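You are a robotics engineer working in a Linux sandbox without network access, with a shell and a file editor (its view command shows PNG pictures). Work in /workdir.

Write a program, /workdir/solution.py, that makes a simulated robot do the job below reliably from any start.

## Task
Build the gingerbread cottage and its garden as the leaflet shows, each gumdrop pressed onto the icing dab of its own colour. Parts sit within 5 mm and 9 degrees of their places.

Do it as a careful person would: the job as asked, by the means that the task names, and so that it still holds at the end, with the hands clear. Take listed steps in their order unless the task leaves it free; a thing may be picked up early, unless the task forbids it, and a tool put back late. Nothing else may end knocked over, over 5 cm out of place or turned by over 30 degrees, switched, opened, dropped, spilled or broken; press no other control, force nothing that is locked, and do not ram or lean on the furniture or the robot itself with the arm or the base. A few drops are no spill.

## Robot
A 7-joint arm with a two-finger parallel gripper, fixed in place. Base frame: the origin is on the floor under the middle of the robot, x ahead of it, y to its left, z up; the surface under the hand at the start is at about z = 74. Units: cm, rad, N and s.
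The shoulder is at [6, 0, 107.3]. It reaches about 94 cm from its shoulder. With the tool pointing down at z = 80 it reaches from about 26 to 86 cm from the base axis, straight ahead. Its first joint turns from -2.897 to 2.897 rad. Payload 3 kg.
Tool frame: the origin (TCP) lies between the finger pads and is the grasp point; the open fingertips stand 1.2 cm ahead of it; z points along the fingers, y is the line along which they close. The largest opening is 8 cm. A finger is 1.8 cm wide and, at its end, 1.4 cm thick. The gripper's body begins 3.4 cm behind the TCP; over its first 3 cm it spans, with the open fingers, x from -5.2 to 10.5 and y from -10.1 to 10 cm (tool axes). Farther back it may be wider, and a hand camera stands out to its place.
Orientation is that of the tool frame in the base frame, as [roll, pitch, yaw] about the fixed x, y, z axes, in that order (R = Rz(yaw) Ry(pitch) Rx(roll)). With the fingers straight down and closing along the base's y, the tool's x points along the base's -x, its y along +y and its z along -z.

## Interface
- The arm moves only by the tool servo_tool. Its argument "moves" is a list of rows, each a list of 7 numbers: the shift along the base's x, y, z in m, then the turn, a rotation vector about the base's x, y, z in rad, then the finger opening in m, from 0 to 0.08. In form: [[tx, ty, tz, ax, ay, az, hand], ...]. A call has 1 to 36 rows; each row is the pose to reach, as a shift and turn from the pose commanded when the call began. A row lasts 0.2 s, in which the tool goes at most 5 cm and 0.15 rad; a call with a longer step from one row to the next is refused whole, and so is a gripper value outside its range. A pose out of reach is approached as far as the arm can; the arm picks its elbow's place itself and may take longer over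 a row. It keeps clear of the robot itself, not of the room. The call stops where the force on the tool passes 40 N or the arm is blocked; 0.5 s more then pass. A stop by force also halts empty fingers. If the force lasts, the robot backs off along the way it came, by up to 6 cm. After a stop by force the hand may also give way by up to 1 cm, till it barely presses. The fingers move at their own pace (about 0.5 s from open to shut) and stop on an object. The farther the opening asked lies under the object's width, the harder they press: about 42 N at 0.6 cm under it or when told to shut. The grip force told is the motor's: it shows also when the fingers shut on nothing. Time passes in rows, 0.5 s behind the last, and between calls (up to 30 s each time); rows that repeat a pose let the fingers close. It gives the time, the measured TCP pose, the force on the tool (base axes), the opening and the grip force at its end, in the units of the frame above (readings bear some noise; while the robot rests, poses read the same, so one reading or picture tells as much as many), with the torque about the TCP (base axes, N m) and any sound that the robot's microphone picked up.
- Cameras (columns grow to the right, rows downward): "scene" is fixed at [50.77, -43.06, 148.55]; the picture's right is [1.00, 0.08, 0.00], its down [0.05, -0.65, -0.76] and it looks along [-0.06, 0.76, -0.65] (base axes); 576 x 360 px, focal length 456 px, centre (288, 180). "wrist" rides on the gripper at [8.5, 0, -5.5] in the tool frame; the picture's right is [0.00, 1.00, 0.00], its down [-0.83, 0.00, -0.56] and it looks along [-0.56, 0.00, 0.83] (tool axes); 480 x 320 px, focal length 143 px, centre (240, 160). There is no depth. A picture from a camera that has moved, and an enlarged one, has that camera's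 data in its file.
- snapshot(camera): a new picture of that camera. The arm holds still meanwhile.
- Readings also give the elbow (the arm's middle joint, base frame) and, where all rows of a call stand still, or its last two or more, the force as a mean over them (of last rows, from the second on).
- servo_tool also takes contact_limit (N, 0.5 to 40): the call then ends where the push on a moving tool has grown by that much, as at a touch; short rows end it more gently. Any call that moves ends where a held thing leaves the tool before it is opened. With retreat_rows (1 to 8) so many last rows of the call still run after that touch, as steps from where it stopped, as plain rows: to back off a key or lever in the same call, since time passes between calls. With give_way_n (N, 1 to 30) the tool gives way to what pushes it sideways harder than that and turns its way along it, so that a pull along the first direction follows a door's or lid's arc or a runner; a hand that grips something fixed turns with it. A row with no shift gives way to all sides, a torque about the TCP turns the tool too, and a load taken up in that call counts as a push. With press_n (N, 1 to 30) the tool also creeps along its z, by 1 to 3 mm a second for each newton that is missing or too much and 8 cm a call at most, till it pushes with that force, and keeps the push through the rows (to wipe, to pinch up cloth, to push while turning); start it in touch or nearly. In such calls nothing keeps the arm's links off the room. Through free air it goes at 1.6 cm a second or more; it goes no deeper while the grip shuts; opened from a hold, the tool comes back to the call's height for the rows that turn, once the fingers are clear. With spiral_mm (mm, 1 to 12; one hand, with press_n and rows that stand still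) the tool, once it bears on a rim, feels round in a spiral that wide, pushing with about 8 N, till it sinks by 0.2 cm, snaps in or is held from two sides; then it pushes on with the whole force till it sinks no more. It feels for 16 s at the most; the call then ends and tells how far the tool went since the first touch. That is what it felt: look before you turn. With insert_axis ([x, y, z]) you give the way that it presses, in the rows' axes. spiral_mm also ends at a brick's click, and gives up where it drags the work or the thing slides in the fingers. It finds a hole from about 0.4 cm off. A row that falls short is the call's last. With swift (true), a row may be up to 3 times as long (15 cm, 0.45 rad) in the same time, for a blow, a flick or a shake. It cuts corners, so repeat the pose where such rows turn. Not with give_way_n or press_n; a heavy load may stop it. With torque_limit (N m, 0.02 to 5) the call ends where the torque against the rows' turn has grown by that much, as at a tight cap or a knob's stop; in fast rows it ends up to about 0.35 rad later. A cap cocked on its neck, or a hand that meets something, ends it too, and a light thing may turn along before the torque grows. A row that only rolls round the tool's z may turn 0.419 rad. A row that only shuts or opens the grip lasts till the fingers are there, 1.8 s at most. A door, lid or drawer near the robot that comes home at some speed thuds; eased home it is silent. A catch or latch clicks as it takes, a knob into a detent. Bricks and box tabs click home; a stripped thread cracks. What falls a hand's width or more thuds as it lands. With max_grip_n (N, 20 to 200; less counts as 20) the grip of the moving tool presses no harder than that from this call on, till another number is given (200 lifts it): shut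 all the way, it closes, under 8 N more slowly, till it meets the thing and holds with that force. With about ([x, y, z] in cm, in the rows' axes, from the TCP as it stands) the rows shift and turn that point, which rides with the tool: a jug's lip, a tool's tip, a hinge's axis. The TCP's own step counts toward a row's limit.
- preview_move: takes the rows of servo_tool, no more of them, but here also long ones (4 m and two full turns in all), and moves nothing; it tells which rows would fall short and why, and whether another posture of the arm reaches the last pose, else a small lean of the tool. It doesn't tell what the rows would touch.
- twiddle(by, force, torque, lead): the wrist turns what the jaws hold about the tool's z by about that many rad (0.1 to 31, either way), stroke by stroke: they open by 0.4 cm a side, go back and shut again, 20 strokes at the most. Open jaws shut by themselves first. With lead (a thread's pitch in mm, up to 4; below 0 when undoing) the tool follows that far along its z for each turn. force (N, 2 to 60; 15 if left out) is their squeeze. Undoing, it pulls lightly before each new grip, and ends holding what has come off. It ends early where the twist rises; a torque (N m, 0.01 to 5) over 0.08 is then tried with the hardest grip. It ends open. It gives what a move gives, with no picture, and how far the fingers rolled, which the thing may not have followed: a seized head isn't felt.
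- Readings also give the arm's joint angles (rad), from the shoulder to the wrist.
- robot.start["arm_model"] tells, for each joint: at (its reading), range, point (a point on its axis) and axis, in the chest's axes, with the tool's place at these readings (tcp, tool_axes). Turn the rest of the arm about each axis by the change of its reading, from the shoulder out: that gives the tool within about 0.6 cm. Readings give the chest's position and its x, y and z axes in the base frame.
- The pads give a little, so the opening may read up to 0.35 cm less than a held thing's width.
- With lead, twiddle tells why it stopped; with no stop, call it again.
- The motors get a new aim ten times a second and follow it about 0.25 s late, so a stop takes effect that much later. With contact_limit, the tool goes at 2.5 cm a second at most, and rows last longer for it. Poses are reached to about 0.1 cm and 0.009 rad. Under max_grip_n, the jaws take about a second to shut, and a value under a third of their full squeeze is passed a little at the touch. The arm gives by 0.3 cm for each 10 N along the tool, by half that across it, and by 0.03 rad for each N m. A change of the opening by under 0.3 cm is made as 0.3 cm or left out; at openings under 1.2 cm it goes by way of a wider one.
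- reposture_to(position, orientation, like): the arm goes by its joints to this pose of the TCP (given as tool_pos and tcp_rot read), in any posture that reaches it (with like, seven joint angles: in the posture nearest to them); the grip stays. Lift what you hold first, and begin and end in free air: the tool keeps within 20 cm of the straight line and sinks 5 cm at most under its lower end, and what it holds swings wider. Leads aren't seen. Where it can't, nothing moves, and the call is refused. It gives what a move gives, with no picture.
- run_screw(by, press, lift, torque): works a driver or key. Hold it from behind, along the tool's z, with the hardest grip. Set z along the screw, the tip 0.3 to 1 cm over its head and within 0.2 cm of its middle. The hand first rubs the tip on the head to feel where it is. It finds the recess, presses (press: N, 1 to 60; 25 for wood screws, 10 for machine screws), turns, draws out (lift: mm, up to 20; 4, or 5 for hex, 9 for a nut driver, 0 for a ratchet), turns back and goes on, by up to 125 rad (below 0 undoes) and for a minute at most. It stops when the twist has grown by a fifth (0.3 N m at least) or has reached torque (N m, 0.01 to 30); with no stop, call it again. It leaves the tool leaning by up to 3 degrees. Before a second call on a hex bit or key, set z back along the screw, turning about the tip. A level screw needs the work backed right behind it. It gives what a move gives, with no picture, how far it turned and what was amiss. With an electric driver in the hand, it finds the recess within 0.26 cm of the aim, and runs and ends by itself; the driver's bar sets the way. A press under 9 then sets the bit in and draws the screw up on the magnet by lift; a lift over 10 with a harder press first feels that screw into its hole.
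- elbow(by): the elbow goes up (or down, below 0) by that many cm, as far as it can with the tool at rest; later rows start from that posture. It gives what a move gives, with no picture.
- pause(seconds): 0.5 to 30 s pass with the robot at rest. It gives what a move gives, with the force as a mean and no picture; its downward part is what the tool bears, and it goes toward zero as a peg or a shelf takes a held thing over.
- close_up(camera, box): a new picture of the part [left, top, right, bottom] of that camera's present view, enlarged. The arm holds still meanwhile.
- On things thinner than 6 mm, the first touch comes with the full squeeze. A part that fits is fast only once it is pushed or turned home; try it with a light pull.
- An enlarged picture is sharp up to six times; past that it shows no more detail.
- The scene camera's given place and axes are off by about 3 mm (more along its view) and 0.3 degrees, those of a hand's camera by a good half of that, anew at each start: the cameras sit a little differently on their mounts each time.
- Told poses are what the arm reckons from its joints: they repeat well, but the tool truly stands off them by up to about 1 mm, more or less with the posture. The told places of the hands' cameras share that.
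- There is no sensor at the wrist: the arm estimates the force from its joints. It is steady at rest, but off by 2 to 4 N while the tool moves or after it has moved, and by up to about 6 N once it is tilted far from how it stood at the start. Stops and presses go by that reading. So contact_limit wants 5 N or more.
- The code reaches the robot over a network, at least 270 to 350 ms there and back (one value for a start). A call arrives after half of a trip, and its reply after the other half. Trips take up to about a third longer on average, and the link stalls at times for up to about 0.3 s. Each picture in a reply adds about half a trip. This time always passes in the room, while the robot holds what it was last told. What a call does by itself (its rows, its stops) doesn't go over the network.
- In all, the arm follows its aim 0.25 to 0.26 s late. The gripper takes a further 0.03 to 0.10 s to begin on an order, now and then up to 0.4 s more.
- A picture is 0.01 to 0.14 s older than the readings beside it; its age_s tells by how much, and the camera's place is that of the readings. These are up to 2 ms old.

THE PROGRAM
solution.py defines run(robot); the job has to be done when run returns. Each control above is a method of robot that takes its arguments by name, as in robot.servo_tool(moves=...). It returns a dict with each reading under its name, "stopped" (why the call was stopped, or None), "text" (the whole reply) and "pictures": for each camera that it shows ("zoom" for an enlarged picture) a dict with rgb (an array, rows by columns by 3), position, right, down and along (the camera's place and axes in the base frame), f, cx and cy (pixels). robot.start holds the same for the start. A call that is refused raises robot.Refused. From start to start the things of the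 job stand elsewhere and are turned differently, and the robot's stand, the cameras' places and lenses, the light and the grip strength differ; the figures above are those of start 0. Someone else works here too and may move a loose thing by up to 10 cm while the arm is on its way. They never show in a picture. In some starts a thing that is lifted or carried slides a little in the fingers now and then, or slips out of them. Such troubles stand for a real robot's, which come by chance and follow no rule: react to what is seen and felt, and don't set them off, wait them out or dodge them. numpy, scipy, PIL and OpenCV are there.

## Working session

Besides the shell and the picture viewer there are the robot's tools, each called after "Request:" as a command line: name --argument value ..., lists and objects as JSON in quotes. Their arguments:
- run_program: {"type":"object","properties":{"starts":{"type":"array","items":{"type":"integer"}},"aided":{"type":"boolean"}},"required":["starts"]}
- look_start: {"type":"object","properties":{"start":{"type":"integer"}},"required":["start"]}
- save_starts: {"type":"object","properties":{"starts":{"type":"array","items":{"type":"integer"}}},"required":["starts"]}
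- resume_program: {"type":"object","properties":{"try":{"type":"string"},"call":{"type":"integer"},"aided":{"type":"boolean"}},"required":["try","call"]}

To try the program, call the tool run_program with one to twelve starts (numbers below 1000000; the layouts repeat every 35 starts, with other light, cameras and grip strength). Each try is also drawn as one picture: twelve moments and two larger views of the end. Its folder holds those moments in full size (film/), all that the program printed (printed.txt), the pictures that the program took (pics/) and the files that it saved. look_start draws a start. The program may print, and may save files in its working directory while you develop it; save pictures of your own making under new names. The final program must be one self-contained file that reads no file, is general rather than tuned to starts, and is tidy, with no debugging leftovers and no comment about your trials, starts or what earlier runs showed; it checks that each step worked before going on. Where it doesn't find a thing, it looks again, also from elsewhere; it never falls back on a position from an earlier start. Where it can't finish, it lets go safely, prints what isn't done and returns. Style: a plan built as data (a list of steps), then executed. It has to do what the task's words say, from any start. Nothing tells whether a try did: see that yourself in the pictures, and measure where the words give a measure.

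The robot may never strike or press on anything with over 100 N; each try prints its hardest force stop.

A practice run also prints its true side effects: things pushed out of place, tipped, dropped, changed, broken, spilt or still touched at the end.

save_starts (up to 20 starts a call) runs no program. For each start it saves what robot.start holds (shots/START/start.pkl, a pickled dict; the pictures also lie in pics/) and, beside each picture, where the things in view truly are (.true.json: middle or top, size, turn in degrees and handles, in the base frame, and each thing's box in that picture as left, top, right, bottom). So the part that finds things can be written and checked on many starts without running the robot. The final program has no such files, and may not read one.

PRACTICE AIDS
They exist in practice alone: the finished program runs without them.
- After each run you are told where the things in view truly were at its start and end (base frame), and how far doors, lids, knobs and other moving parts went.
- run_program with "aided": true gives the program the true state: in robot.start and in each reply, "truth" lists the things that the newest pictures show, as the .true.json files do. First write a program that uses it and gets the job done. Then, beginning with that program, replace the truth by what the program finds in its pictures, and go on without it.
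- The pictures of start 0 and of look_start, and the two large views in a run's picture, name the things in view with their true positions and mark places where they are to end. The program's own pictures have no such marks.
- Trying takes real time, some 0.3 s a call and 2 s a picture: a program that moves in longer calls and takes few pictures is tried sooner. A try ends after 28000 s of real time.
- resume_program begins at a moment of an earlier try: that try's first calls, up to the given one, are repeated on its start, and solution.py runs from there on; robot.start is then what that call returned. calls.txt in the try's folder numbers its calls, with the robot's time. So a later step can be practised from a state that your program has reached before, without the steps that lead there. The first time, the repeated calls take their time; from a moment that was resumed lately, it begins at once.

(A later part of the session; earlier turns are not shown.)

```bash
cd /workdir && ./mk.sh && cat src/c_view.py
```

```text
# ------------------------------------------------------------------ pictures

# log(red / green), log(blue / green), their spread, least and most brightness, all against the board's white
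COLOURS = {
    "table": (0.07, -0.34, 0.06, 0.3, 2), "tray": (-0.42, 0.24, 0.2, 0.2, 2), "white": (0, 0, 0.06, 0.55, 2),
    "paper": (0.02, -0.09, 0.06, 0.45, 2), "dark": (-0.09, 0.05, 0.14, 0, 0.38), "biscuit": (0.48, -0.47, 0.11, 0.12, 2),
    "pink": (0.45, 0.19, 0.11, 0.3, 2), "wafer": (0.24, -0.5, 0.06, 0.3, 2), "fir": (-0.5, -0.48, 0.15, 0.08, 2),
    "red": (1.1, 0.0, 0.25, 0.2, 2), "yellow": (0.18, -1.25, 0.25, 0.3, 2), "green": (-0.75, -0.64, 0.2, 0.2, 2),
    "purple": (0.53, 0.68, 0.2, 0.15, 2), "foil": (0, 0.04, 0.06, 0.3, 2),
}
MOUNT = shift(8.5, 0, -5.56) @ rot(y=-0.597) @ rot(z=np.pi / 2)


def strangeness(rgb, colour):
    """How many spreads the white-balanced pixels lie from the colour."""
    red, blue, spread, least, most = COLOURS[colour]
    logs = np.log(rgb + 0.01)
    bright = rgb.max(-1)
    hue = np.hypot(logs[..., 0] - logs[..., 1] - red, (logs[..., 2] - logs[..., 1] - blue) / 1.3) / spread
    return np.hypot(hue, np.maximum(np.maximum(least - bright, bright - most), 0) / 0.06)


def likeness(rgb, colour):
    return 1 / (1 + (strangeness(rgb, colour) / 1.7) ** 4)


class View:
    """One picture of the wrist camera, white-balanced, with the camera's corrected pose."""

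    def __init__(self, picture, white, amend, gap):
        self.told = shift(*picture["position"])
        axes = np.array([picture[key] for key in ("right", "down", "along")]).T
        self.told[:3, :3] = Rotation.from_matrix(axes).as_matrix()
        self.f, self.centre = picture["f"], np.array([picture["cx"], picture["cy"]]) - 0.5
        self.rgb = (np.asarray(picture["rgb"]) / white).astype(np.float32)
        self.T = self.told @ amend
        self.tool = self.told @ inv(MOUNT)
        boxes = hand_boxes(gap)[:9] + [-0.15, 0.15, -0.05, 0.05, -0.1, 0.15]
        self.hand = [block("white", *box).placed(self.tool) for box in boxes]

    @property
    def eye(self):
        return self.T[:3, 3]

    def project(self, points):
        local = apply(inv(self.T), points)
        return self.centre + self.f * local[..., :2] / np.maximum(local[..., 2:], 0.05)

    def sample(self, pixels):
        pixels = pixels.astype(np.float32)
        return cv2.remap(self.rgb, pixels[..., 0], pixels[..., 1], cv2.INTER_LINEAR, borderValue=(1, 0, 1))

    def shows(self, points, blockers=(), border=5):
        pixels = self.project(points)
        seen = ((pixels > border) & (pixels < np.array(self.rgb.shape[1::-1]) - border)).all(1)
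        for prism in [*blockers, *self.hand]:
            seen[seen] = ~prism.hides(self.eye, points[seen])
        return seen

    def top_view(self, centre, half, scale):
        """The level plane through centre as this picture shows it: rows along y, columns along x."""
        steps = (np.arange(2 * half + 1) - half) / scale
        return self.sample(self.project(centre + np.dstack([*np.meshgrid(steps, steps), np.zeros((len(steps),) * 2)])))


def stencil(prisms, eye, centre, half, scale):
    """Which prism, counted from 1, the top view round centre would show at each pixel."""
    labels = np.zeros((2 * half + 1,) * 2, np.uint8)
    floor = prisms[0].rings[..., 2].max()
    for label, prism in enumerate(prisms, 1):
        rings = prism.rings.copy()
        if label > 1:
            rings[..., 2] = np.maximum(rings[..., 2], floor)
        flat = eye + (rings - eye) * ((centre[2] - eye[2]) / np.minimum(rings[..., 2:] - eye[2], -1))
        low, high = np.round(((flat - centre)[..., :2] * scale + half) * 16).astype(np.int32)
        for polygon in (low, high, *np.stack([low, high, np.roll(high, -1, 0), np.roll(low, -1, 0)], 1)):
            cv2.fillPoly(labels, [polygon], label, shift=4)
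    return labels


def match(view, prisms, near, radius, yaws, scale, taken):
    """The best score, and its pose, of the prisms' coloured silhouette over places round near and the yaws."""
    corners = np.concatenate([prism.rings.reshape(-1, 3) for prism in prisms])
    centre = near + UP * prisms[0].rings[..., 2].max()
    slant = np.linalg.norm((view.eye - near)[:2]) / (view.eye[2] - near[2])
    size = 1.25 * np.linalg.norm(corners[:, :2], axis=1).max() + np.ptp(corners[:, 2]) * min(slant, 1.5) + 1.5
    half, span = int(size * scale), int(np.ceil(radius * scale))
    top = view.top_view(centre, half + span, scale)
    colours = np.array([""] + [prism.colour for prism in prisms])
    maps = {colour: likeness(top, colour) for colour in set(colours[1:])}
    ground = np.maximum(likeness(top, "table"), likeness(top, "tray")) - maps[colours[1]]
    steps = (np.arange(2 * span + 1) - span) / scale
    places = near[:2] + np.dstack(np.meshgrid(steps, steps))
    barred = np.zeros(places.shape[:2], bool)
    for T, extent in taken:
        barred |= (np.abs((places - T[:2, 3]) @ rot(z=yaw_of(T))[:2, :2]) < extent).all(2)
    best = (-1.0, shift(*near))
    for yaw in yaws:
        labels = stencil([prism.placed(shift(*near) @ rot(z=yaw)) for prism in prisms], view.eye, centre, half, scale)
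        away = cv2.distanceTransform((labels == 0).astype(np.uint8), cv2.DIST_L2, 3)
        ring = ((away > 0) & (away <= max(0.7 * scale, 2))).astype(np.float32)
        masks = {colour: (colours[labels] == colour).astype(np.float32) for colour in maps}
        weights = {colour: mask.sum() ** 0.3 for colour, mask in masks.items() if mask.any()}
        body = sum(cv2.matchTemplate(maps[colour], masks[colour] * (weight / masks[colour].sum()), cv2.TM_CCORR)
                   for colour, weight in weights.items()) / sum(weights.values())
        scores = body * (1 + cv2.matchTemplate(ground, ring / ring.sum(), cv2.TM_CCORR)) / 2
        scores[barred] = -1
        where = np.unravel_index(scores.argmax(), scores.shape)
        if scores[where] > best[0]:
            best = (float(scores[where]), shift(*places[where], near[2]) @ rot(z=yaw))
    return best


def search(view, prisms, near, radius, yaws, scale, taken=()):
    """Looks for a thing that stands within radius of near, but not in the `taken` rectangles (pose, half size)."""
    score, T = match(view, prisms, near, radius, yaws, scale, taken)
    if np.linalg.norm(T[:3, 3] - near) > 3:
        score, T = match(view, prisms, T[:3, 3], 4, yaws, scale, taken)
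    fine = yaw_of(T) + np.arange(-3, 4) * 0.035 if len(yaws) > 1 else yaws
    return match(view, prisms, T[:3, 3], 1.2, fine, 2 * scale, taken)


def trace(view, shape, T, reach, blockers):
    """For the marks in view: their points, their normals in the picture and up to three edges found along those."""
    points, along, first, second = (shape.marks @ T[:3, :3].T).transpose(1, 0, 2)
    points = points + T[:3, 3]
    sight = unit(view.eye - points)
    facing = np.sort([(first * sight).sum(1), (second * sight).sum(1)], 0)
    outline = facing[0] <= 0
    crease = (facing[0] > 0.2) & ((first * second).sum(1) < 0.6)
    keep = (facing[1] > 0) & (outline | crease) & (np.abs((along * sight).sum(1)) < 0.995)
    outward = unit(first + second)
    keep[keep] = view.shows((points + 0.1 * outward + 0.05 * sight)[keep], [*shape.placed(T), *blockers])
    for prism in blockers:
        alike = keep & outline & (shape.colours == prism.colour)
        if alike.any():
            keep[alike] = ~prism.hides(view.eye, (points + 0.06 * outward - 25 * sight)[alike])
    if not keep.any():
        return None
    points, along, outward, outline, colours = (a[keep] for a in (points, along, outward, outline, shape.colours))
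    pixels = view.project(points)
    tangent = unit(view.project(points + 0.01 * along) - pixels)
    normal = tangent[:, ::-1] * [1, -1]
    normal *= np.sign(((view.project(points + 0.01 * outward) - pixels) * normal).sum(1))[:, None]
    zoom = view.f / apply(inv(view.T), points)[:, 2]
    limit = np.clip(reach * zoom, 2.0, 45)
    steps = np.arange(-np.ceil(limit.max()) - 4, np.ceil(limit.max()) + 4.1, 0.5)
    lines = pixels[:, None] + steps[:, None] * normal[:, None]
    profile = sum(view.sample(lines + side * tangent[:, None]) for side in (-1.2, 0, 1.2)) / 3
    smooth = ndimage.gaussian_filter1d(profile, 1.5, axis=1)
    slope = np.linalg.norm(ndimage.gaussian_filter1d(profile, 1.8, axis=1, order=1), axis=2)
    strange = np.zeros_like(slope)
    for colour in set(colours):
        strange[colours == colour] = strangeness(smooth[colours == colour], colour)
    light = smooth.mean(2)
    inside, outside = np.roll(strange, 5, 1), np.roll(strange, -5, 1)
    drop = np.where((colours == "white")[:, None], (np.roll(light, 4, 1) - np.roll(light, -4, 1)) * 25, outside - inside)
    suits = np.where(outline[:, None], np.clip(drop / 2, 0, 1), 0.5 * (outside < 2.2)) * (inside < 2.6)
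    peak = (slope > np.roll(slope, 1, 1)) & (slope >= np.roll(slope, -1, 1)) & (np.abs(steps) <= limit[:, None])
    merit = peak * suits * np.clip(slope / 0.03 - 0.2, 0, 1) ** 0.5 * (1 + np.minimum(slope, 0.1) * 5) / 1.5
    rows, picks = np.arange(len(points))[:, None], np.clip(np.argsort(-merit, 1)[:, :3], 1, len(steps) - 2)
    a, b, c = (slope[rows, picks + k] for k in (-1, 0, 1))
    offsets = steps[picks] + 0.5 * np.clip(0.5 * (a - c) / (a - 2 * b + c - 1e-9), -1, 1)
    return dict(points=shape.marks[keep, 0], normal=normal, zoom=zoom, noise=np.hypot(0.35, 0.015 * zoom), outline=outline,
                merit=merit[rows, picks], found=(pixels * normal).sum(1)[:, None] + offsets)


def misfit(view, sighting, T, tolerance, swell=0.0):
    """Each mark's distance from the likeliest edge, in units of its noise, and the weight that it earns."""
    noise = sighting["noise"][:, None]
    expected = (view.project(apply(T, sighting["points"])) * sighting["normal"]).sum(1)[:, None]
    gaps = expected + swell * noise * sighting["outline"][:, None] - sighting["found"]
    weights = sighting["merit"] / (1 + (gaps / np.hypot(1.5 * noise, tolerance * sighting["zoom"][:, None])) ** 2) ** 2
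    rows, picks = np.arange(len(gaps)), weights.argmax(1)
    return (gaps / noise)[rows, picks], weights[rows, picks]


def adjust(views, shape, place, slack, reach, blockers=(), blur=1.0):
    """Fits numbers, expected within slack of zero, so that the shape's edges meet those in the pictures.

    place(numbers, view) gives the shape's pose for a view. Blur may swell the outline a little in each picture.
    Returns the numbers and the share of the outline that was found.
    """
    count = len(slack)
    slack = np.r_[slack, np.full(len(views), blur)]
    numbers = np.zeros(len(slack))
    for scope in (reach, reach / 2, min(reach / 4, 0.1)):
        sightings = [(k, view, trace(view, shape, place(numbers[:count], view), scope, blockers))
                     for k, view in enumerate(views, count)]
        sightings = [entry for entry in sightings if entry[2]]
        for tolerance in scope * np.array([0.8, 0.5, 0.3, 0.15, 0.1]):
            normal, pull = np.eye(len(slack)), -numbers / slack
            for k, view, sighting in sightings:
                gaps, weights = misfit(view, sighting, place(numbers[:count], view), tolerance, numbers[k])
                tries = numbers[:count] + 1e-3 * np.r_[np.zeros((1, count)), np.diag(slack[:count])]
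                pixels = np.array([view.project(apply(place(row, view), sighting["points"])) for row in tries])
                slopes = np.zeros((len(gaps), len(slack)))
                slopes[:, :count] = (((pixels[1:] - pixels[0]) * sighting["normal"]).sum(2) * 1e3 / sighting["noise"]).T
                slopes[:, k] = sighting["outline"] * blur
                weights = weights * min(1, 40 / len(gaps)) / (1 + (tolerance / 0.06) ** 2)
                normal += slopes.T @ (slopes * weights[:, None])
                pull -= slopes.T @ (gaps * weights)
            numbers = numbers + slack * np.linalg.solve(normal, pull)
    hits = []
    for k, view, sighting in sightings:
        gaps, weights = misfit(view, sighting, place(numbers[:count], view), 0.03, numbers[k])
        hits += list(((np.abs(gaps) < 3.5) & (weights > 0.01))[sighting["outline"]])
    return numbers[:count], sum(hits) / max(len(hits), 12)


def fit(views, shape, T, slack, reach, blockers=()):
    """The shape's pose near T; slack is how far it may be shifted along and turned about its own axes."""
    numbers, share = adjust(views, shape, lambda x, view: T @ pose(x[:3], x[3:]), slack, reach, blockers)
    return T @ pose(numbers[:3], numbers[3:]), share


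def slide(view, shape, hold, blockers):
    """How far a held part has slid out along the fingers, going by the ends of its outline."""
    slides = np.arange(-0.1, 1.0, 0.025)
    sighting = trace(view, shape, view.tool @ shift(z=0.35) @ hold, 0.7, blockers)
    if sighting is None:
        return 0.0
    expected = np.array([(view.project(apply(view.tool @ shift(z=z) @ hold, sighting["points"])) * sighting["normal"]).sum(1)
                         for z in slides])
    rate = np.abs(expected[-1] - expected[0]) / np.ptp(slides) + 1e-6
    gaps = (expected[..., None] - sighting["found"]) / rate[:, None]
    votes = (sighting["merit"] / (1 + (gaps / 0.08) ** 2) ** 2).max(2)
    scores = votes[:, sighting["outline"] & (rate > 0.3 * sighting["zoom"])].sum(1)
    return slides[scores.argmax()] if scores.max() > scores[np.abs(slides) < 0.13].max() + 0.9 else 0.0


class Camera:
    """The wrist camera. Every picture also tells the arm where its commanded pose really lies."""

    def __init__(self, arm):
        self.arm = arm
        self.white = np.array([200.0, 200.0, 195.0])
        self.amend = np.eye(4)
        self.lens = View(arm.robot.start["pictures"]["wrist"], self.white, self.amend, arm.gap)

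    def shoot(self, points):
        """A picture that is enlarged to just hold the points."""
        size = np.array(self.lens.rgb.shape[1::-1], float)
        self.lens.T = self.arm.aim @ MOUNT
        pixels = np.clip(self.lens.project(points), 0, size)
        half = size * np.clip(1.12 * (np.ptp(pixels, axis=0) / size).max(), 1 / 6, 1) / 2
        middle = np.clip((pixels.min(0) + pixels.max(0)) / 2, half, size - half)
        reply = self.arm.robot.close_up(camera="wrist", box=[float(v) for v in (*middle - half, *middle + half)])
        view = View(reply["pictures"]["zoom"], self.white, self.amend, self.arm.gap)
        self.arm.rebase(view.tool)
        return view

    def balance(self, view, whites):
        """Takes these colours of the picture as white, in it and from now on."""
        tint = np.median(whites, 0)
        view.rgb /= tint
        self.white = self.white * tint

    def calibrate(self):
        """Finds how the camera sits on its mount from where it sees the finger pads."""
        gap = self.arm.jaws(3.0)
        view = self.shoot(apply(self.arm.aim, 1.2 * pads(gap).cloud))
        view.hand = view.hand[2:]
        numbers, share = adjust([view], pads(gap), lambda x, _: view.told @ inv(pose(x[:3], x[3:])) @ inv(MOUNT),
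                                [0.15] * 3 + [0.002] * 3, 0.4)
        if share > 0.5:
            self.amend = pose(numbers[:3], numbers[3:])
        return share > 0.5
```

```bash
cd /workdir && cat src/d_scene.py; cat dev/main.py
```

```text
# ------------------------------------------------------------------ what is where

FULL_TURN = np.arange(45) * 2 * np.pi / 45
# how a thing is searched for: its yaws, pixels per cm, and the slack of its fit (shifts and turns, in its own axes)
SEARCH = {
    "board": (FULL_TURN, 1.6, [0.5, 0.5, 0.02, 0.001, 0.001, 0.04]),
    "rack": (FULL_TURN, 2.0, [0.5, 0.5, 0.02, 0.001, 0.001, 0.04]),
    "roof": (FULL_TURN[:23], 3.0, [0.5, 0.5, 0.2, 0.02, 0.02, 0.05]),
    "wafer": (FULL_TURN[:23], 3.5, [0.5, 0.5, 0.3, 0.001, 0.03, 0.05]),
    "gumdrop": ([0.0], 5.0, [0.5, 0.5, 0.3, 0.001, 0.001, 0.001]),
}
LEVELS = {"board": TABLE + 2, "rack": TABLE}
IN_RACK = [0.4, 0.2, 0.03, 0.03, 0.004, 0.02]


class Thing:
    """A thing with its pose, which rides with its carrier: the rack that it stands in, or the board."""

    def __init__(self, name, carrier=None, local=None):
        self.name, self.kind, self.shape = name, name.split()[-1], SHAPES[name]
        self.carrier, self.local = carrier, local
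        self.on_edge = any(name == part for content in RACKS.values() for part, _ in content)
        self.step = None  # the one that has placed it

    @property
    def T(self):
        if self.carrier is None:
            return self.local
        return None if self.carrier.T is None else self.carrier.T @ self.local

    @T.setter
    def T(self, T):
        self.local = T if self.carrier is None else inv(self.carrier.T) @ T

    @property
    def cloud(self):
        return apply(self.T, self.shape.cloud)


def box_round(point, half, height=0.0):
    return point + np.array(list(itertools.product((-half, half), (-half, half), (-height, height))))


def clearance(tool, boxes, cloud):
    """How far each of the boxes, given in the tool's frame, is from the cloud and the table."""
    local = apply(inv(tool), cloud)
    local = local[((local > boxes[:, 0::2].min(0) - 3) & (local < boxes[:, 1::2].max(0) + 3)).all(1), None]
    beyond = np.maximum(boxes[:, 0::2] - local, local - boxes[:, 1::2])
    distance = np.linalg.norm(np.maximum(beyond, 0), axis=2) + np.minimum(beyond.max(2), 0)
    lowest = np.minimum(boxes[:, 0::2] * tool[2, :3], boxes[:, 1::2] * tool[2, :3]).sum(1) + tool[2, 3]
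    return np.minimum(distance.min(0, initial=3.0), lowest - TABLE)


class Scene:
    """Knows the things on the table, finds them and moves the hand about between them."""

    def __init__(self, robot):
        self.arm = Arm(robot)
        self.camera = Camera(self.arm)
        self.board, self.leaflet = Thing("board"), Thing("leaflet")
        self.things = [self.board, self.leaflet]
        for name, content in RACKS.items():
            rack = Thing(name)
            self.things += [rack] + [Thing(part, rack, shift(0, y, 0.8)) for part, y in content]
        self.things += [Thing(name) for name in ("roof", "roof", "wafer", *(colour + " gumdrop" for colour in DABS))]
        self.held, self.hold = None, np.eye(4)

    def others(self, *without):
        return [thing for thing in self.things if thing.T is not None and thing is not self.held and thing not in without]

    def obstacles(self, *without):
        return np.concatenate([np.zeros((0, 3))] + [thing.cloud for thing in self.others(*without)])

    def blockers(self, thing):
        """The prisms that may hide a part of the thing from the camera."""
        near = self.arm.aim[:3, 3] if thing is self.held else thing.T[:3, 3]
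        prisms = [prism for other in self.others(thing) if np.linalg.norm((other.T[:3, 3] - near)[:2]) < 28
                  for prism in other.shape.placed(other.T) if prism.high - prism.low > 0.02]
        if self.held not in (None, thing):
            prisms += self.held.shape.placed(self.arm.aim @ self.hold)
        return prisms

    def boxes(self):
        """The hand with what it holds."""
        boxes = hand_boxes(self.arm.gap)
        if self.held:
            cloud = apply(self.hold, self.held.shape.cloud)
            boxes = np.r_[boxes, [np.c_[cloud.min(0), cloud.max(0)].ravel()]]
        return boxes

    def route(self, goal):
        """Poses up, across and down to the goal, high enough to pass over everything and within reach."""
        arm, cloud, boxes, routes = self.arm, self.obstacles(), self.boxes(), []
        joints = arm.solve(goal)
        for rise, inward in itertools.product(np.arange(0, 41, 2), (0, 4, 9)):
            height = min(arm.aim[2, 3], goal[2, 3]) + rise
            start, end = (shift(z=max(0, height - T[2, 3])) @ T for T in (arm.aim, goal))
            way = arm.arc(start, end, joints, inward)
            if rise == 40 or all(clearance(T, boxes, cloud).min() > 2.5 for T in [start, way[-1], *way]):
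                routes.append(arm.line(arm.aim, start, 2.5) + [start] + way + arm.line(end, goal, 2.5))
                if all(arm.solve(T) is not None for T in way[1:-1:2]):
                    return routes[-1]
                if len(routes) == 6:
                    break
        return routes[0]

    def untwist(self):
        """Goes by the joints to a plain posture higher up, if one of the ways there keeps clear of everything."""
        arm, cloud, boxes, options = self.arm, self.obstacles(), self.boxes(), []
        upright = shift(*arm.aim[:3, 3]) @ hand_down(arm.stance(arm.aim)[2])
        for height, T in itertools.product((25, 32, 39), (arm.aim, upright)):
            T = shift(z=max(0, TABLE + height - T[2, 3])) @ T
            joints = arm.solve(T)
            if joints is not None and abs(joints[2]) < 0.4 and abs(joints[4]) < 1.0:
                way = [arm.forward(arm.joints + share * (joints - arm.joints))[0] for share in np.linspace(0, 1, 25)]
                options.append((min(clearance(tool, boxes, cloud).min() for tool in way), T, joints))
        room, T, joints = max(options, key=lambda option: option[0], default=(0, None, None))
        self.note("untwist", room, arm.joints, joints)
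        if room > 1.5:
            with contextlib.suppress(arm.robot.Refused):
                arm.reposture(T, joints)

    def travel(self, goal):
        arm, stop = self.arm, None
        for _ in range(3):
            if stop or (arm.twisted() and not self.held):
                arm.move(shift(z=np.clip(TABLE + 20 - arm.aim[2, 3], 0, 6)) @ arm.aim, step=2.0)
                self.untwist()
            stop = arm.follow(self.route(goal))
            if stop != "fell short":
                break
            self.note("short", arm.joints, (arm.tool - goal)[:3, 3])
        if stop:
            raise Trouble(f"the arm was stopped on its way ({stop})")

    def viewpoints(self, point, height, slant=0.0, facing=None):
        """Poses from which the camera looks at the point, the handiest first, each from another side."""
        arm, cloud, boxes, found = self.arm, self.obstacles(), self.boxes(), []
        headings = arm.azimuth(point) + np.arange(4) * np.pi / 2 if facing is None else facing
        for heading in headings:
            for tilt, more, extra in ((-0.3, 0, 0), (-0.3, 0, 6), (0, 0.3, 0), (0.2, 0.5, 0), (-0.6, -0.3, 0), (0, 0.4, 8)):
                eye = point + (height + extra) * (UP - np.tan(slant + more) * rot(z=heading)[:3, 0])
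                T = shift(*eye) @ hand_down(heading, tilt + 0.7 * slant) @ shift(*-MOUNT[:3, 3])
                q = arm.solve(T)
                if slant + more < 1 and q is not None and q[3] > 1.0 and clearance(T, boxes, cloud).min() > 2.5:
                    found.append((abs(q[6] - arm.joints[6]) + 5 * abs(more) + 0.1 * extra, T))
                    break
        return [T for _, T in sorted(found, key=lambda pair: pair[0])]

    def spot(self, thing, view, near, radius):
        """Searches the picture for the thing, with all that it carries. Returns a score and the pose."""
        yaws, scale, _ = SEARCH[thing.kind]
        prisms = thing.shape.prisms + [prism for other in self.things if other.carrier is thing and other is not self.held
                                       for prism in other.shape.placed(other.local)]
        taken = [(other.T, other.shape.high[:2] + min(thing.shape.high[:2]) / 2) for other in self.others(thing)
                 if other.kind in ("board", "rack") or other.name == thing.name]
        return search(view, prisms, np.r_[near[:2], LEVELS.get(thing.kind, TABLE)], radius, yaws, scale, taken)

    def refit(self, thing, views, reach, slack=None, enough=0.5):
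        """Fits the thing's pose to the pictures. Returns whether it is there."""
        slack = SEARCH[thing.kind][2] if slack is None else slack
        T = shift(*thing.T[:2, 3], LEVELS[thing.kind]) @ rot(z=yaw_of(thing.T)) if thing.kind in LEVELS else thing.T
        T, share = fit(views, thing.shape, T, slack, reach, self.blockers(thing))
        self.note("refit", thing.name, share, (inv(thing.T) @ T)[:3, 3], rotvec(inv(thing.T) @ T))
        if share > enough:
            thing.T = T
        return share > enough

    def turn_right_way(self, rack, view):
        """A rack looks the same either way round, so the outlines of the biscuits in it decide."""
        def agreement(T):
            rack.T = T
            return sum(fit([view], part.shape, part.T, IN_RACK, 0.5, self.blockers(part))[1]
                       for part in self.others() if part.carrier is rack)

        rack.T = max((rack.T, rack.T @ rot(z=np.pi)), key=agreement)

    def sweep(self, azimuth, offsets):
        """Pictures from high up, at these angles round the shoulder."""
        for offset in offsets:
            point = self.arm.polar(azimuth + offset, 60, TABLE)
            self.travel(shift(*point + 42 * UP) @ hand_down(azimuth + offset + np.pi / 2, -0.3) @ shift(*-MOUNT[:3, 3]))
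            yield self.camera.shoot(apply(shift(*point) @ rot(z=azimuth + offset), box_round(0, 1) * [32, 20, 0]))

    def survey(self):
        """Finds the board, where the fixed camera points or else anywhere in reach, and then all the rest."""
        arm, fixed = self.arm, self.arm.robot.start["pictures"]["scene"]
        focus = np.array(fixed["position"]) + np.array(fixed["along"]) * (TABLE - fixed["position"][2]) / fixed["along"][2]
        arm.move(shift(z=max(0, TABLE + 32 - arm.aim[2, 3])) @ arm.aim)
        for view in self.sweep(arm.azimuth(focus), (0, -0.4, 0.4, 0.8, -0.8, -1.2)):
            palest = view.rgb.min(2)
            self.camera.balance(view, view.rgb[palest >= np.percentile(palest, 97)])
            score, T = self.spot(self.board, view, view.eye, 26)
            if score > 0.33:
                self.board.T = T
                if self.refit(self.board, [view], 1.0):
                    break
        else:
            raise Trouble("the cake board isn't in sight")
        icing = apply(self.board.T, np.mgrid[-13:13.1, -10:10.1, 0:1].reshape(3, -1).T)
        self.camera.balance(view, view.sample(view.project(icing)[None])[0])
        calibrated, views = self.camera.calibrate(), []
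        for view in self.sweep(arm.azimuth(self.board.T[:3, 3]), (-0.7, -0.35, 0, 0.35, 0.7)):
            views.append(view)
            calibrated = calibrated or self.camera.calibrate()
        self.find_leaflet()
        for thing in self.things[2:]:
            if thing.carrier is None:
                score, T = max((self.spot(thing, view, view.eye, 32) for view in views), key=lambda pair: pair[0])
                thing.T = T if score > 0.4 else None
                self.note("survey", thing.name, score, T[:3, 3])

    def find_leaflet(self):
        """The leaflet stands behind the board and is only in the way; its foot tells where."""
        arm, middle = self.arm, self.board.T[:3, 3]
        azimuth = arm.azimuth(middle)
        near = arm.polar(azimuth, arm.radius(middle) + 24, TABLE)
        self.travel(shift(*arm.polar(azimuth, arm.radius(middle) - 5, TABLE + 36)) @ hand_down(azimuth, -0.1))
        view = self.camera.shoot(box_round(near, 34))
        foot = Prism("paper", rectangle(-21, 21, 0, 4), -0.3, 0, self.leaflet.shape.prisms[0].frame)
        score, T = search(view, [foot], near, 12, azimuth - np.pi / 2 + np.arange(-5, 6) * 0.14, 1.5)
        self.note("leaflet", score, T[:3, 3], self.camera.white, self.camera.amend[:3, 3])
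        if score > 0.25:
            self.leaflet.T = T
            self.refit(self.leaflet, [view], 2.0, [2, 2, 0.05, 0.003, 0.003, 0.1])

    def locate(self, thing):
        """Finds a thing on the table afresh: where it last was, from two sides, then all over. Returns the picture."""
        for wide in (False, True):
            if wide:
                views = self.sweep(self.arm.azimuth(self.board.T[:3, 3]), (0.9, 0.55, 0.2, -0.15, -0.5, -0.85))
                score, T = max((self.spot(thing, view, view.eye, 34) for view in views), key=lambda pair: pair[0])
                thing.T = T if score > 0.3 else None
            if thing.T is None:
                continue
            near, size = thing.T[:3, 3], max(thing.shape.high[:2])
            for viewpoint in self.viewpoints(near, 22 + size)[:2]:
                self.travel(viewpoint)
                view = self.camera.shoot(box_round(near, 8 + size / 2))
                score, T = self.spot(thing, view, near, 12)
                self.note("spot", thing.name, score, T[:3, 3] - near)
                if score > 0.4:
                    thing.T = T
                    if self.refit(thing, [view], 0.7):
                        if thing.kind == "rack":
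                            self.turn_right_way(thing, view)
                        return view
        raise Trouble(f"the {thing.name} isn't in sight")

    def examine(self, thing):
        """Measures a part that should stand in its rack or on the board, a biscuit by its face. Returns the picture."""
        middle, expected, blockers = apply(thing.T, thing.shape.middle), thing.T, self.blockers(thing)
        marks = apply(expected, thing.shape.marks[:, 0] + 0.1 * unit(thing.shape.marks[:, 2:].sum(1)))

        def hidden(T):
            return np.any([prism.hides((T @ MOUNT)[:3, 3], marks) for prism in blockers], 0).mean().round(1)

        if thing.on_edge:
            viewpoints = self.viewpoints(middle, 19, 0.65, yaw_of(expected) + np.pi / 2 + np.array([0, np.pi, 0.5, np.pi - 0.5]))
            slack, starts = [0.5, 0.1, 0.4, 0.04, 0.08, 0.03], [shift(), shift(z=1), shift(1.3), shift(-1.3)]
            starts += [shift(-2 * tilt, 0, 0.5) @ rot(y=tilt) for tilt in (0.2, -0.2, 0.4, -0.4)]
        else:
            viewpoints = self.viewpoints(middle, 19, 0.65) if thing.kind == "gumdrop" else self.viewpoints(middle, 22)
            slack, starts = [0.6, 0.6, 0.15, 0.03, 0.05, 0.08], [shift(), shift(1.2), shift(-1.2), shift(y=1.2), shift(y=-1.2)]
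        for viewpoint in sorted(viewpoints, key=hidden)[:2]:
            self.travel(viewpoint)
            view = self.camera.shoot(np.r_[thing.cloud, box_round(middle, 5, 3)])
            self.refit(thing.carrier, [view], 0.4, [0.1, 0.1, 0.02, 0.001, 0.001, 0.003])
            blockers, best = self.blockers(thing), (None, 0.6)
            for start in starts:
                best = max(best, fit([view], thing.shape, thing.T @ start, slack, 0.9, blockers), key=lambda pair: pair[1])
                if best[1] > 0.8:
                    break
            if best[0] is not None:
                self.note("examine", best[1], (inv(thing.T) @ best[0])[:3, 3], rotvec(inv(thing.T) @ best[0]))
                thing.T = best[0]
                return view
        raise Trouble(f"the {thing.name} isn't where it should be")

# ---- dev hook
import pickle, traceback, copy, time as _time
_LOG=open('log.txt','w')
def _f(x):
    if isinstance(x,(np.ndarray,np.floating,float)): return str(np.round(x,3).tolist()).replace(', ',' ')
    return str(x)
class Spy:
    def __init__(s,r): s._r=r; s.start=r.start; s.Refused=r.Refused; s.n=0; s.now=r.start.get('truth',[]); s.rec=[('start',{},s.slim(r.start))]
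    def slim(s,rep):
        rep=dict(rep); rep['pictures']={k:{a:b for a,b in p.items() if a!='rgb'} for k,p in rep.get('pictures',{}).items()}; return rep
    def __getattr__(s,k):
        f=getattr(s._r,k)
        def g(**kw):
            rep=f(**kw); s.n+=1; s.rec.append((k,kw,s.slim(rep)))
            if rep.get('truth'): s.now=rep['truth']
            for l in rep['text'].split('\n'):
                if 'heard' in l: log('SOUND',l[-100:])
            if rep.get('stopped'): log('STOP',str(rep['stopped'])[:100],rep['contact_force'])
            return rep
        return g
SPY=None
def log(*a): _LOG.write(f'{SPY.n if SPY else 0} '+' '.join(_f(x) for x in a)+'\n'); _LOG.flush()
Builder.note=lambda self,*a: log(*a)
Scene.note=lambda self,*a: log(*a)
_do=Builder.do
def _do2(self,step):
    log('=== STEP',step.part,'clock',self.arm.reply['clock'])
    SPY.states[SPY.n]=(PLAN_INDEX(step),[(t.name,None if t.carrier is None else self.things.index(t.carrier),t.local) for t in self.things],self.camera.white,self.camera.amend,self.arm.aim,self.arm.opening)
    return _do(self,step)
PLAN_INDEX=lambda step:[k for k,s in enumerate(PLAN) if s is step][0]
Builder.do=_do2
_run=run
def run(robot):
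    global SPY
    SPY=Spy(robot); SPY.states={}
    try: _run(SPY)
    except Exception: log('EXC',traceback.format_exc()[-900:])
    finally:
        log('END clock',SPY.rec[-1][2].get('clock')); pickle.dump((SPY.rec,SPY.states),open('rec.pkl','wb')); pickle.dump(SPY.shots,open('shots.pkl','wb'))
_init=Builder.__init__
def _init2(self,robot):
    _init(self,robot); SPY.b=self; SPY.shots={}
Builder.__init__=_init2
_shoot=Camera.shoot
def _shoot2(self,points):
    v=_shoot(self,points); b=SPY.b
    SPY.shots[SPY.n]=([(t.name,None if t.carrier is None else b.things.index(t.carrier),t.local) for t in b.things],None if b.held is None else b.things.index(b.held),b.hold,self.white,self.amend,b.arm.aim,b.arm.gap)
    return v
Camera.shoot=_shoot2
```

```bash
cd /workdir && cat src/b_shapes.py; ls runs/114_start179; tail -60 runs/114_start179/log.txt
```

```text
# ------------------------------------------------------------------ shapes

class Prism:
    """An outline in the x-y plane of `frame`, drawn out along its z from low to high."""

    def __init__(self, colour, outline, low, high, frame=np.eye(4)):
        outline = np.array(outline, float)
        ahead = np.roll(outline, -1, 0)
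        if (outline[:, 0] * ahead[:, 1] - outline[:, 1] * ahead[:, 0]).sum() < 0:
            outline = outline[::-1]
        self.colour, self.outline, self.low, self.high, self.frame = colour, outline, low, high, frame
        self.sides = np.roll(outline, -1, 0) - outline
        self.rings = apply(frame, [[[x, y, z] for x, y in outline] for z in (low, high)])

    def placed(self, T):
        return Prism(self.colour, self.outline, self.low, self.high, T @ self.frame)

    def edges(self, pitch):
        """Points along the edges, each with the edge's direction and its two faces' normals."""
        normals = unit(np.c_[self.sides[:, 1], -self.sides[:, 0], np.zeros(len(self.sides))]) @ self.frame[:3, :3].T
        axis, rows = self.frame[:3, 2], []
        for k, normal in enumerate(normals):
            (a, b), (c, d) = self.rings[:, k], self.rings[:, (k + 1) % len(normals)]
            for start, end, other in ((a, c, -axis), (b, d, axis), (a, b, normals[k - 1])):
                length = np.linalg.norm(end - start)
                if length > 0.22:
                    count = max(1, round(length / pitch))
                    for share in (np.arange(count) + 1) / (count + 1):
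                        rows.append([start + share * (end - start), (end - start) / length, normal, other])
        return np.reshape(rows, (-1, 4, 3))

    def cloud(self, pitch=0.7):
        """Points over both ends and the edges, for clearances."""
        low, high = self.outline.min(0), self.outline.max(0)
        grid = np.mgrid[low[0] + 0.2:high[0]:1.5 * pitch, low[1] + 0.2:high[1]:1.5 * pitch].reshape(2, -1).T
        grid = grid[self.contains(grid)]
        ends = [apply(self.frame, np.c_[grid, np.full(len(grid), z)]) for z in (self.low, self.high)]
        return np.concatenate([*self.rings, self.edges(pitch)[:, 0], *ends])

    def crossings(self, a, b):
        way, to = (b - a)[:, None], self.outline[None] - a[:, None]
        det = way[..., 0] * self.sides[:, 1] - way[..., 1] * self.sides[:, 0] + 1e-12
        t = (to[..., 0] * self.sides[:, 1] - to[..., 1] * self.sides[:, 0]) / det
        s = (to[..., 0] * way[..., 1] - to[..., 1] * way[..., 0]) / det
        return ((t >= 0) & (t < 1) & (s >= 0) & (s < 1)).sum(1)

    def contains(self, points):
        return self.crossings(points, points + [313.7, 171.3]) % 2 == 1

    def hides(self, eye, points):
        """Which of the points can't be seen from eye because of this prism."""
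        back = inv(self.frame)
        eye, way = apply(back, eye), apply(back, points) - apply(back, eye)
        ends = (np.array([[self.low], [self.high]]) - eye[2]) / (way[:, 2] + 1e-12)
        near, far = np.maximum(ends.min(0), 0), np.minimum(ends.max(0), 1)
        a, b = (eye[:2] + way[:, :2] * np.clip(t, 0, 1)[:, None] for t in (near, far))
        return (near < far) & ((self.crossings(a, b) > 0) | self.contains(a))


class Shape:
    """Prisms, the first one lowest, and marks: points on edges that show in a picture."""

    def __init__(self, prisms, marks=None, pitch=0.3):
        self.prisms = prisms
        marks = marks or [(prism.colour, prism.edges(pitch)) for prism in prisms]
        self.marks = np.concatenate([rows for _, rows in marks])
        self.colours = np.concatenate([[colour] * len(rows) for colour, rows in marks])
        self.cloud = np.concatenate([prism.cloud() for prism in prisms])
        self.low, self.high = self.cloud.min(0), self.cloud.max(0)
        self.middle = (self.low + self.high) / 2

    def placed(self, T):
        return [prism.placed(T) for prism in self.prisms]


def rectangle(x0, x1, y0, y1):
    return [(x0, y0), (x1, y0), (x1, y1), (x0, y1)]


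def block(colour, x0, x1, y0, y1, z0, z1):
    return Prism(colour, rectangle(x0, x1, y0, y1), z0, z1)


def circle(radius, x=0.0, y=0.0, count=16):
    angles = np.arange(count) * 2 * np.pi / count
    return np.c_[x + radius * np.cos(angles), y + radius * np.sin(angles)]


def plate(colour, half):
    """An upright biscuit, given by the right half of its outline, with its foot's middle at the origin."""
    outline = half + [(-x, z) for x, z in half[::-1] if x]
    return Shape([Prism(colour, outline, -0.3, 0.3, rot(x=np.pi / 2))], pitch=0.2)


def notch(x, mouth, floor):
    lip = mouth + np.sign(floor - mouth) * 0.28
    return [(x - 0.53, mouth), (x - 0.34, lip), (x - 0.34, floor), (x + 0.34, floor), (x + 0.34, lip), (x + 0.53, mouth)]


def gumdrop(colour):
    """A stack of discs; its marks lie on the smooth skin, with normals a little to either side."""
    profile = np.array([(1.02, 0), (1.01, 0.4), (1.0, 0.8), (0.98, 1.25), (0.88, 1.54), (0.7, 1.78), (0.37, 1.92), (0, 1.95)])
    discs = [Prism(colour, circle(r1), z0, z1) for (_, z0), (r1, z1) in zip(profile[:-2], profile[1:])]
    rows = []
    for k, (radius, z) in enumerate(profile[:-1]):
        below = np.array([0, -1.0]) if k == 0 else unit((profile[k] - profile[k - 1])[::-1] * [1, -1])
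        above = unit((profile[k + 1] - profile[k])[::-1] * [1, -1])
        for angle in np.arange(32) * np.pi / 16:
            turn, side = rot(z=angle)[:3, :3], np.pi / 32
            rows.append(np.array([[radius, 0, z], [0, 1, 0], [below[0], 0, below[1]], [above[0], 0, above[1]]]) @ turn.T)
            middle, along = (profile[k] + profile[k + 1]) / 2, unit(profile[k + 1] - profile[k])
            rows.append(np.array([[middle[0], 0, middle[1]], [along[0], 0, along[1]],
                                  [above[0], -side, above[1]], [above[0], side, above[1]]]) @ turn.T)
    return Shape(discs, [(colour, np.array(rows))])


def rim(prism, pitch, side):
    """Marks round the prism's top that count as an outline from anywhere above; side is -1 round a hole."""
    rows = prism.edges(pitch)
    rows = rows[rows[:, 3, 2] > 0.5]
    rows[:, 2] = 0.01 * side * rows[:, 2] - UP
    return rows


def board():
    """The cake board, with the middle of its iced top at the origin."""
    slots = [block("dark", x - a, x + a, y - b, y + b, -0.01, 0) for x, y, a, b in SLOTS]
    dabs = [Prism(colour, circle(1.21, x, y, 24), 0, 0.2) for colour, (x, y) in DABS.items()]
    marks = [("white", rim(slot, 0.3, -1)) for slot in slots] + [(dab.colour, dab.edges(0.4)) for dab in dabs]
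    marks.append(("foil", rim(block("foil", -14.48, 14.48, -11.98, 11.98, -1.21, -1.2), 1.2, 1)))
    return Shape([block("white", -14, 14, -11.5, 11.5, -2, -0.01)] + slots + dabs, marks)


SLOTS = [(-8.7, 3.5, 0.33, 6.46), (-0.3, 3.5, 0.33, 6.46), (-6.1, -3.4, 0.33, 1.26),
         (9.0, 5.5, 1.46, 0.33), (-10.0, -9.5, 3.06, 0.33), (1.2, -9.5, 3.06, 0.33)]
DABS = {"red": (2.5, -5.2), "yellow": (7.0, -3.0), "green": (7.5, -8.0), "purple": (11.6, -5.2)}
GABLE = notch(4.2, 0, 3.1) + [(5.8, 0), (5.8, 2.8), (6.67, 3.35), (7.78, 4.62), (7.22, 5.1), (6.56, 4.48), (0.2, 9.8)]
BOUGHS = [(1.4, 1.2), (3.2, 1.2), (1.8, 3.4), (2.6, 3.4), (1.35, 5.4), (1.9, 5.4)]
SHAPES = {
    "board": board(),
    "wall": plate("biscuit", [(6.4, 0), (6.4, 6.9)] + notch(4.8, 6.9, 3.9)[::-1]),
    "window gable": plate("biscuit", GABLE),
    "doorway gable": plate("biscuit", [(0, 4.3), (0.92, 3.92), (1.3, 3.0), (1.3, 0)] + GABLE),
    "door": plate("red", [(1.2, 0), (1.2, 3.9), (1.11, 4.36), (0.85, 4.75), (0.46, 5.01), (0, 5.1)]),
    "forked tree": plate("fir", [(1.4, 0)] + [(x, z + 1) for x, z in BOUGHS] + [(0.95, 8)] + notch(0, 8, 4.4)[:2:-1]),
    "pointed tree": plate("fir", notch(0, 0, 3.6)[3:] + [(1.4, 0)] + BOUGHS + [(0, 8.6)]),
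    "fence": plate("biscuit", [(3, 0), (3, 3.4), (2.25, 4.2), (1.5, 3.4), (0.75, 4.2), (0, 3.4)]),
    "roof": Shape([block("biscuit", -4.15, 4.15, -6.4, 6.4, 0, 0.6)]
                  + [block("pink", -0.83, 0.83, y - 0.83, y + 0.83, 0.6, 2.0) for y in (-4, 0, 4)]),
    "wafer": Shape([Prism("wafer", circle(0.7), -6, 6, shift(z=0.7) @ rot(y=np.pi / 2))]),
    "big rack": Shape([block("dark", -6.45, 6.45, -8.0, 8.0, 0, 2.0)]),
    "small rack": Shape([block("dark", -3.7, 3.7, -8.9, 8.9, 0, 2.0)]),
    "leaflet": Shape([Prism("paper", rectangle(-21, 21, 0, 29.7), -0.3, 0, rot(x=1.09))], pitch=1.0),
    **{colour + " gumdrop": gumdrop(colour) for colour in DABS},
}
RACKS = {
    "big rack": [("wall", -5.7), ("wall", -1.9), ("window gable", 1.9), ("doorway gable", 5.7)],
    "small rack": [("forked tree", -7.2), ("pointed tree", -3.6), ("door", 0), ("fence", 3.6), ("fence", 7.2)],
}


def hand_boxes(gap):
    """The hand as boxes (x0, x1, y0, y1, z0, z1) in the tool's frame: fingers first."""
    finger = [(0.9, 0, 1.4, -0.7, 1.2), (1.0, 0.7, 1.8, -1.3, -0.7), (1.0, 1.0, 2.2, -1.9, -1.3), (1.1, 1.1, 2.6, -3.4, -1.9)]
    boxes = [(-x, x, *sorted((side * (gap / 2 + a), side * (gap / 2 + b))), z0, z1)
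             for x, a, b, z0, z1 in finger for side in (-1, 1)]
    return np.array(boxes + [(-2.0, 2.0, -10.1, 10.1, -6.0, -3.4), (-3.0, 3.0, -10.3, 10.3, -11, -6.0),
                             (-5.3, -2.0, -2.5, 2.5, -7.0, -3.4), (6.8, 10.7, -1.6, 1.6, -9.5, -4.6),
                             (2.0, 7.0, -1.0, 1.0, -9.5, -6.5), (-6.0, 6.0, -6.0, 6.0, -28, -10.5)])


def pads(gap):
    """The two dark finger pads in the tool's frame."""
    outline = [(-0.9, -0.6), (0.9, -0.6), (0.9, 0.88), (0.58, 1.2), (-0.58, 1.2), (-0.9, 0.88)]
    return Shape([Prism("dark", outline, low, low + 0.95, rot(x=np.pi / 2)) for low in (gap / 2, -gap / 2 - 0.95)], pitch=0.15)
calls.txt
film
film.png
log.txt
pics
printed.txt
rec.pkl
shots.pkl
solution.py
116 entry [-0.019 -0.039 0.013] 0.058
117 stage None -0.011 -0.1 [-0.116 -0.086 0.01]
121 refit board 0.916 [-0.034 -0.039 0.019] [0.0 -0.0 -0.001]
121 examine 0.942 [0.036 -0.091 0.052] [-0.005 -0.0 -0.001]
121 inspect 0.09 0.005
121 === STEP door clock 256.8
123 spot small rack 0.648 [-0.25 0.0 0.0]
123 refit small rack 0.91 [0.075 -0.062 0.006] [-0.0 0.0 0.013]
123 choose door 2.657 [0.645 0.0 5.547] 0.149 -0.989
127 refit door 1.0 [0.088 0.059 0.0] [0.001 0.0 0.0]
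131 gripped 0.58 7.1
132 off [0.035 -0.016 0.024] [-0.001 -0.002 0.003]
136 refit board 0.954 [-0.017 -0.034 -0.017] [-0.0 0.0 0.004]
136 site [0.012 0.0 -0.0 0.0] 0.917
136 sight True 0.0 0.966 [-0.0 -0.005 -0.001] [0.0 -0.001 -0.0 0.024]
139 site [-0.019 0.002 0.005 -0.0] 0.875
139 sight True 0.0 1.0 [-0.001 -0.002 -0.002] [0.0 -0.0 -0.0 0.026]
142 gauge None -0.023 [-0.8 -0.4 -0.5]
145 site [0.0 0.0 0.0 0.0] 0.0
145 sight True 0.0 1.0 [-0.001 -0.002 -0.0] [0.0 -0.0 -0.0 0.021]
149 site [0.0 0.0 0.0 0.0] 0.0
149 sight True 0.0 0.692 [0.0 -0.0 -0.001] [0.0 0.0 -0.0 0.008]
149 entry [-0.039 0.031 0.017] 0.065
150 stage None 0.034 -1.6 [-0.101 0.065 -0.047]
154 refit board 1.0 [0.001 -0.085 0.008] [-0.0 0.0 -0.001]
154 examine 0.923 [-0.015 -0.013 -0.034] [0.003 -0.007 0.016]
154 inspect 0.052 0.018
154 === STEP roof clock 322.9
156 spot roof 0.718 [0.0 0.0 0.0]
156 refit roof 0.986 [0.034 -0.041 0.021] [-0.011 0.001 -0.001]
156 choose roof 0.243 [-0.103 0.0 2.132] 0.343 0.939
160 refit roof 1.0 [0.067 0.012 0.022] [0.003 -0.001 0.001]
160 refit roof 0.987 [-0.043 -0.004 -0.07] [0.001 -0.005 -0.001]
163 gripped 1.66 8.2
167 refit board 0.912 [0.032 0.005 0.01] [-0.0 -0.0 0.003]
167 sight True 0.0 0.992 [0.074 -0.002 0.016] [0.003 0.002 -0.002 0.001]
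170 refit board 1.0 [0.022 -0.013 -0.002] [-0.0 0.0 0.003]
170 sight True 0.0 0.992 [0.081 -0.001 0.011] [0.002 0.003 -0.001 0.001]
170 entry [0.012 0.018 0.006] 0.041
171 stage None 0.028 1.3 [0.121 0.074 -0.032]
175 refit board 0.959 [-0.029 0.038 -0.015] [0.0 -0.0 -0.005]
175 examine 0.97 [0.011 -0.011 0.038] [0.01 0.001 -0.004]
175 inspect 0.045 0.011
175 === STEP roof clock 368.6
177 spot roof 0.7 [0.0 -0.167 0.0]
177 refit roof 0.982 [0.074 -0.006 -0.014] [-0.015 -0.008 -0.001]
177 choose roof 0.255 [-0.117 0.0 2.126] 0.389 0.921
179 untwist 3.0 [0.801 0.684 0.618 1.641 -0.593 0.679 -2.8] [1.329 0.52 -0.004 1.641 -0.01 0.674 -3.138]
183 refit roof 0.0 [0.0 0.004 0.0] [0.0 0.0 -0.0]
183 trouble the roof has been moved
186 spot roof 0.66 [-3.667 -8.5 0.014]
186 refit roof 0.911 [-0.029 0.047 0.045] [-0.007 -0.011 0.004]
186 choose roof 0.24 [-0.117 0.0 2.126] 0.389 0.921
189 refit roof 0.988 [0.028 -0.029 0.034] [-0.003 -0.007 0.0]
189 refit roof 0.942 [-0.007 0.005 -0.006] [-0.001 0.001 0.0]
192 SOUND heard: crash
192 STOP stopped in row 1: the force on the tool passed its limit at 450 N (the readings are from after the s [-2.0, 0.3, 4.7]
192 gripped 1.92 3.9
194 trouble the fingers missed the roof
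196 END clock 424.7
```

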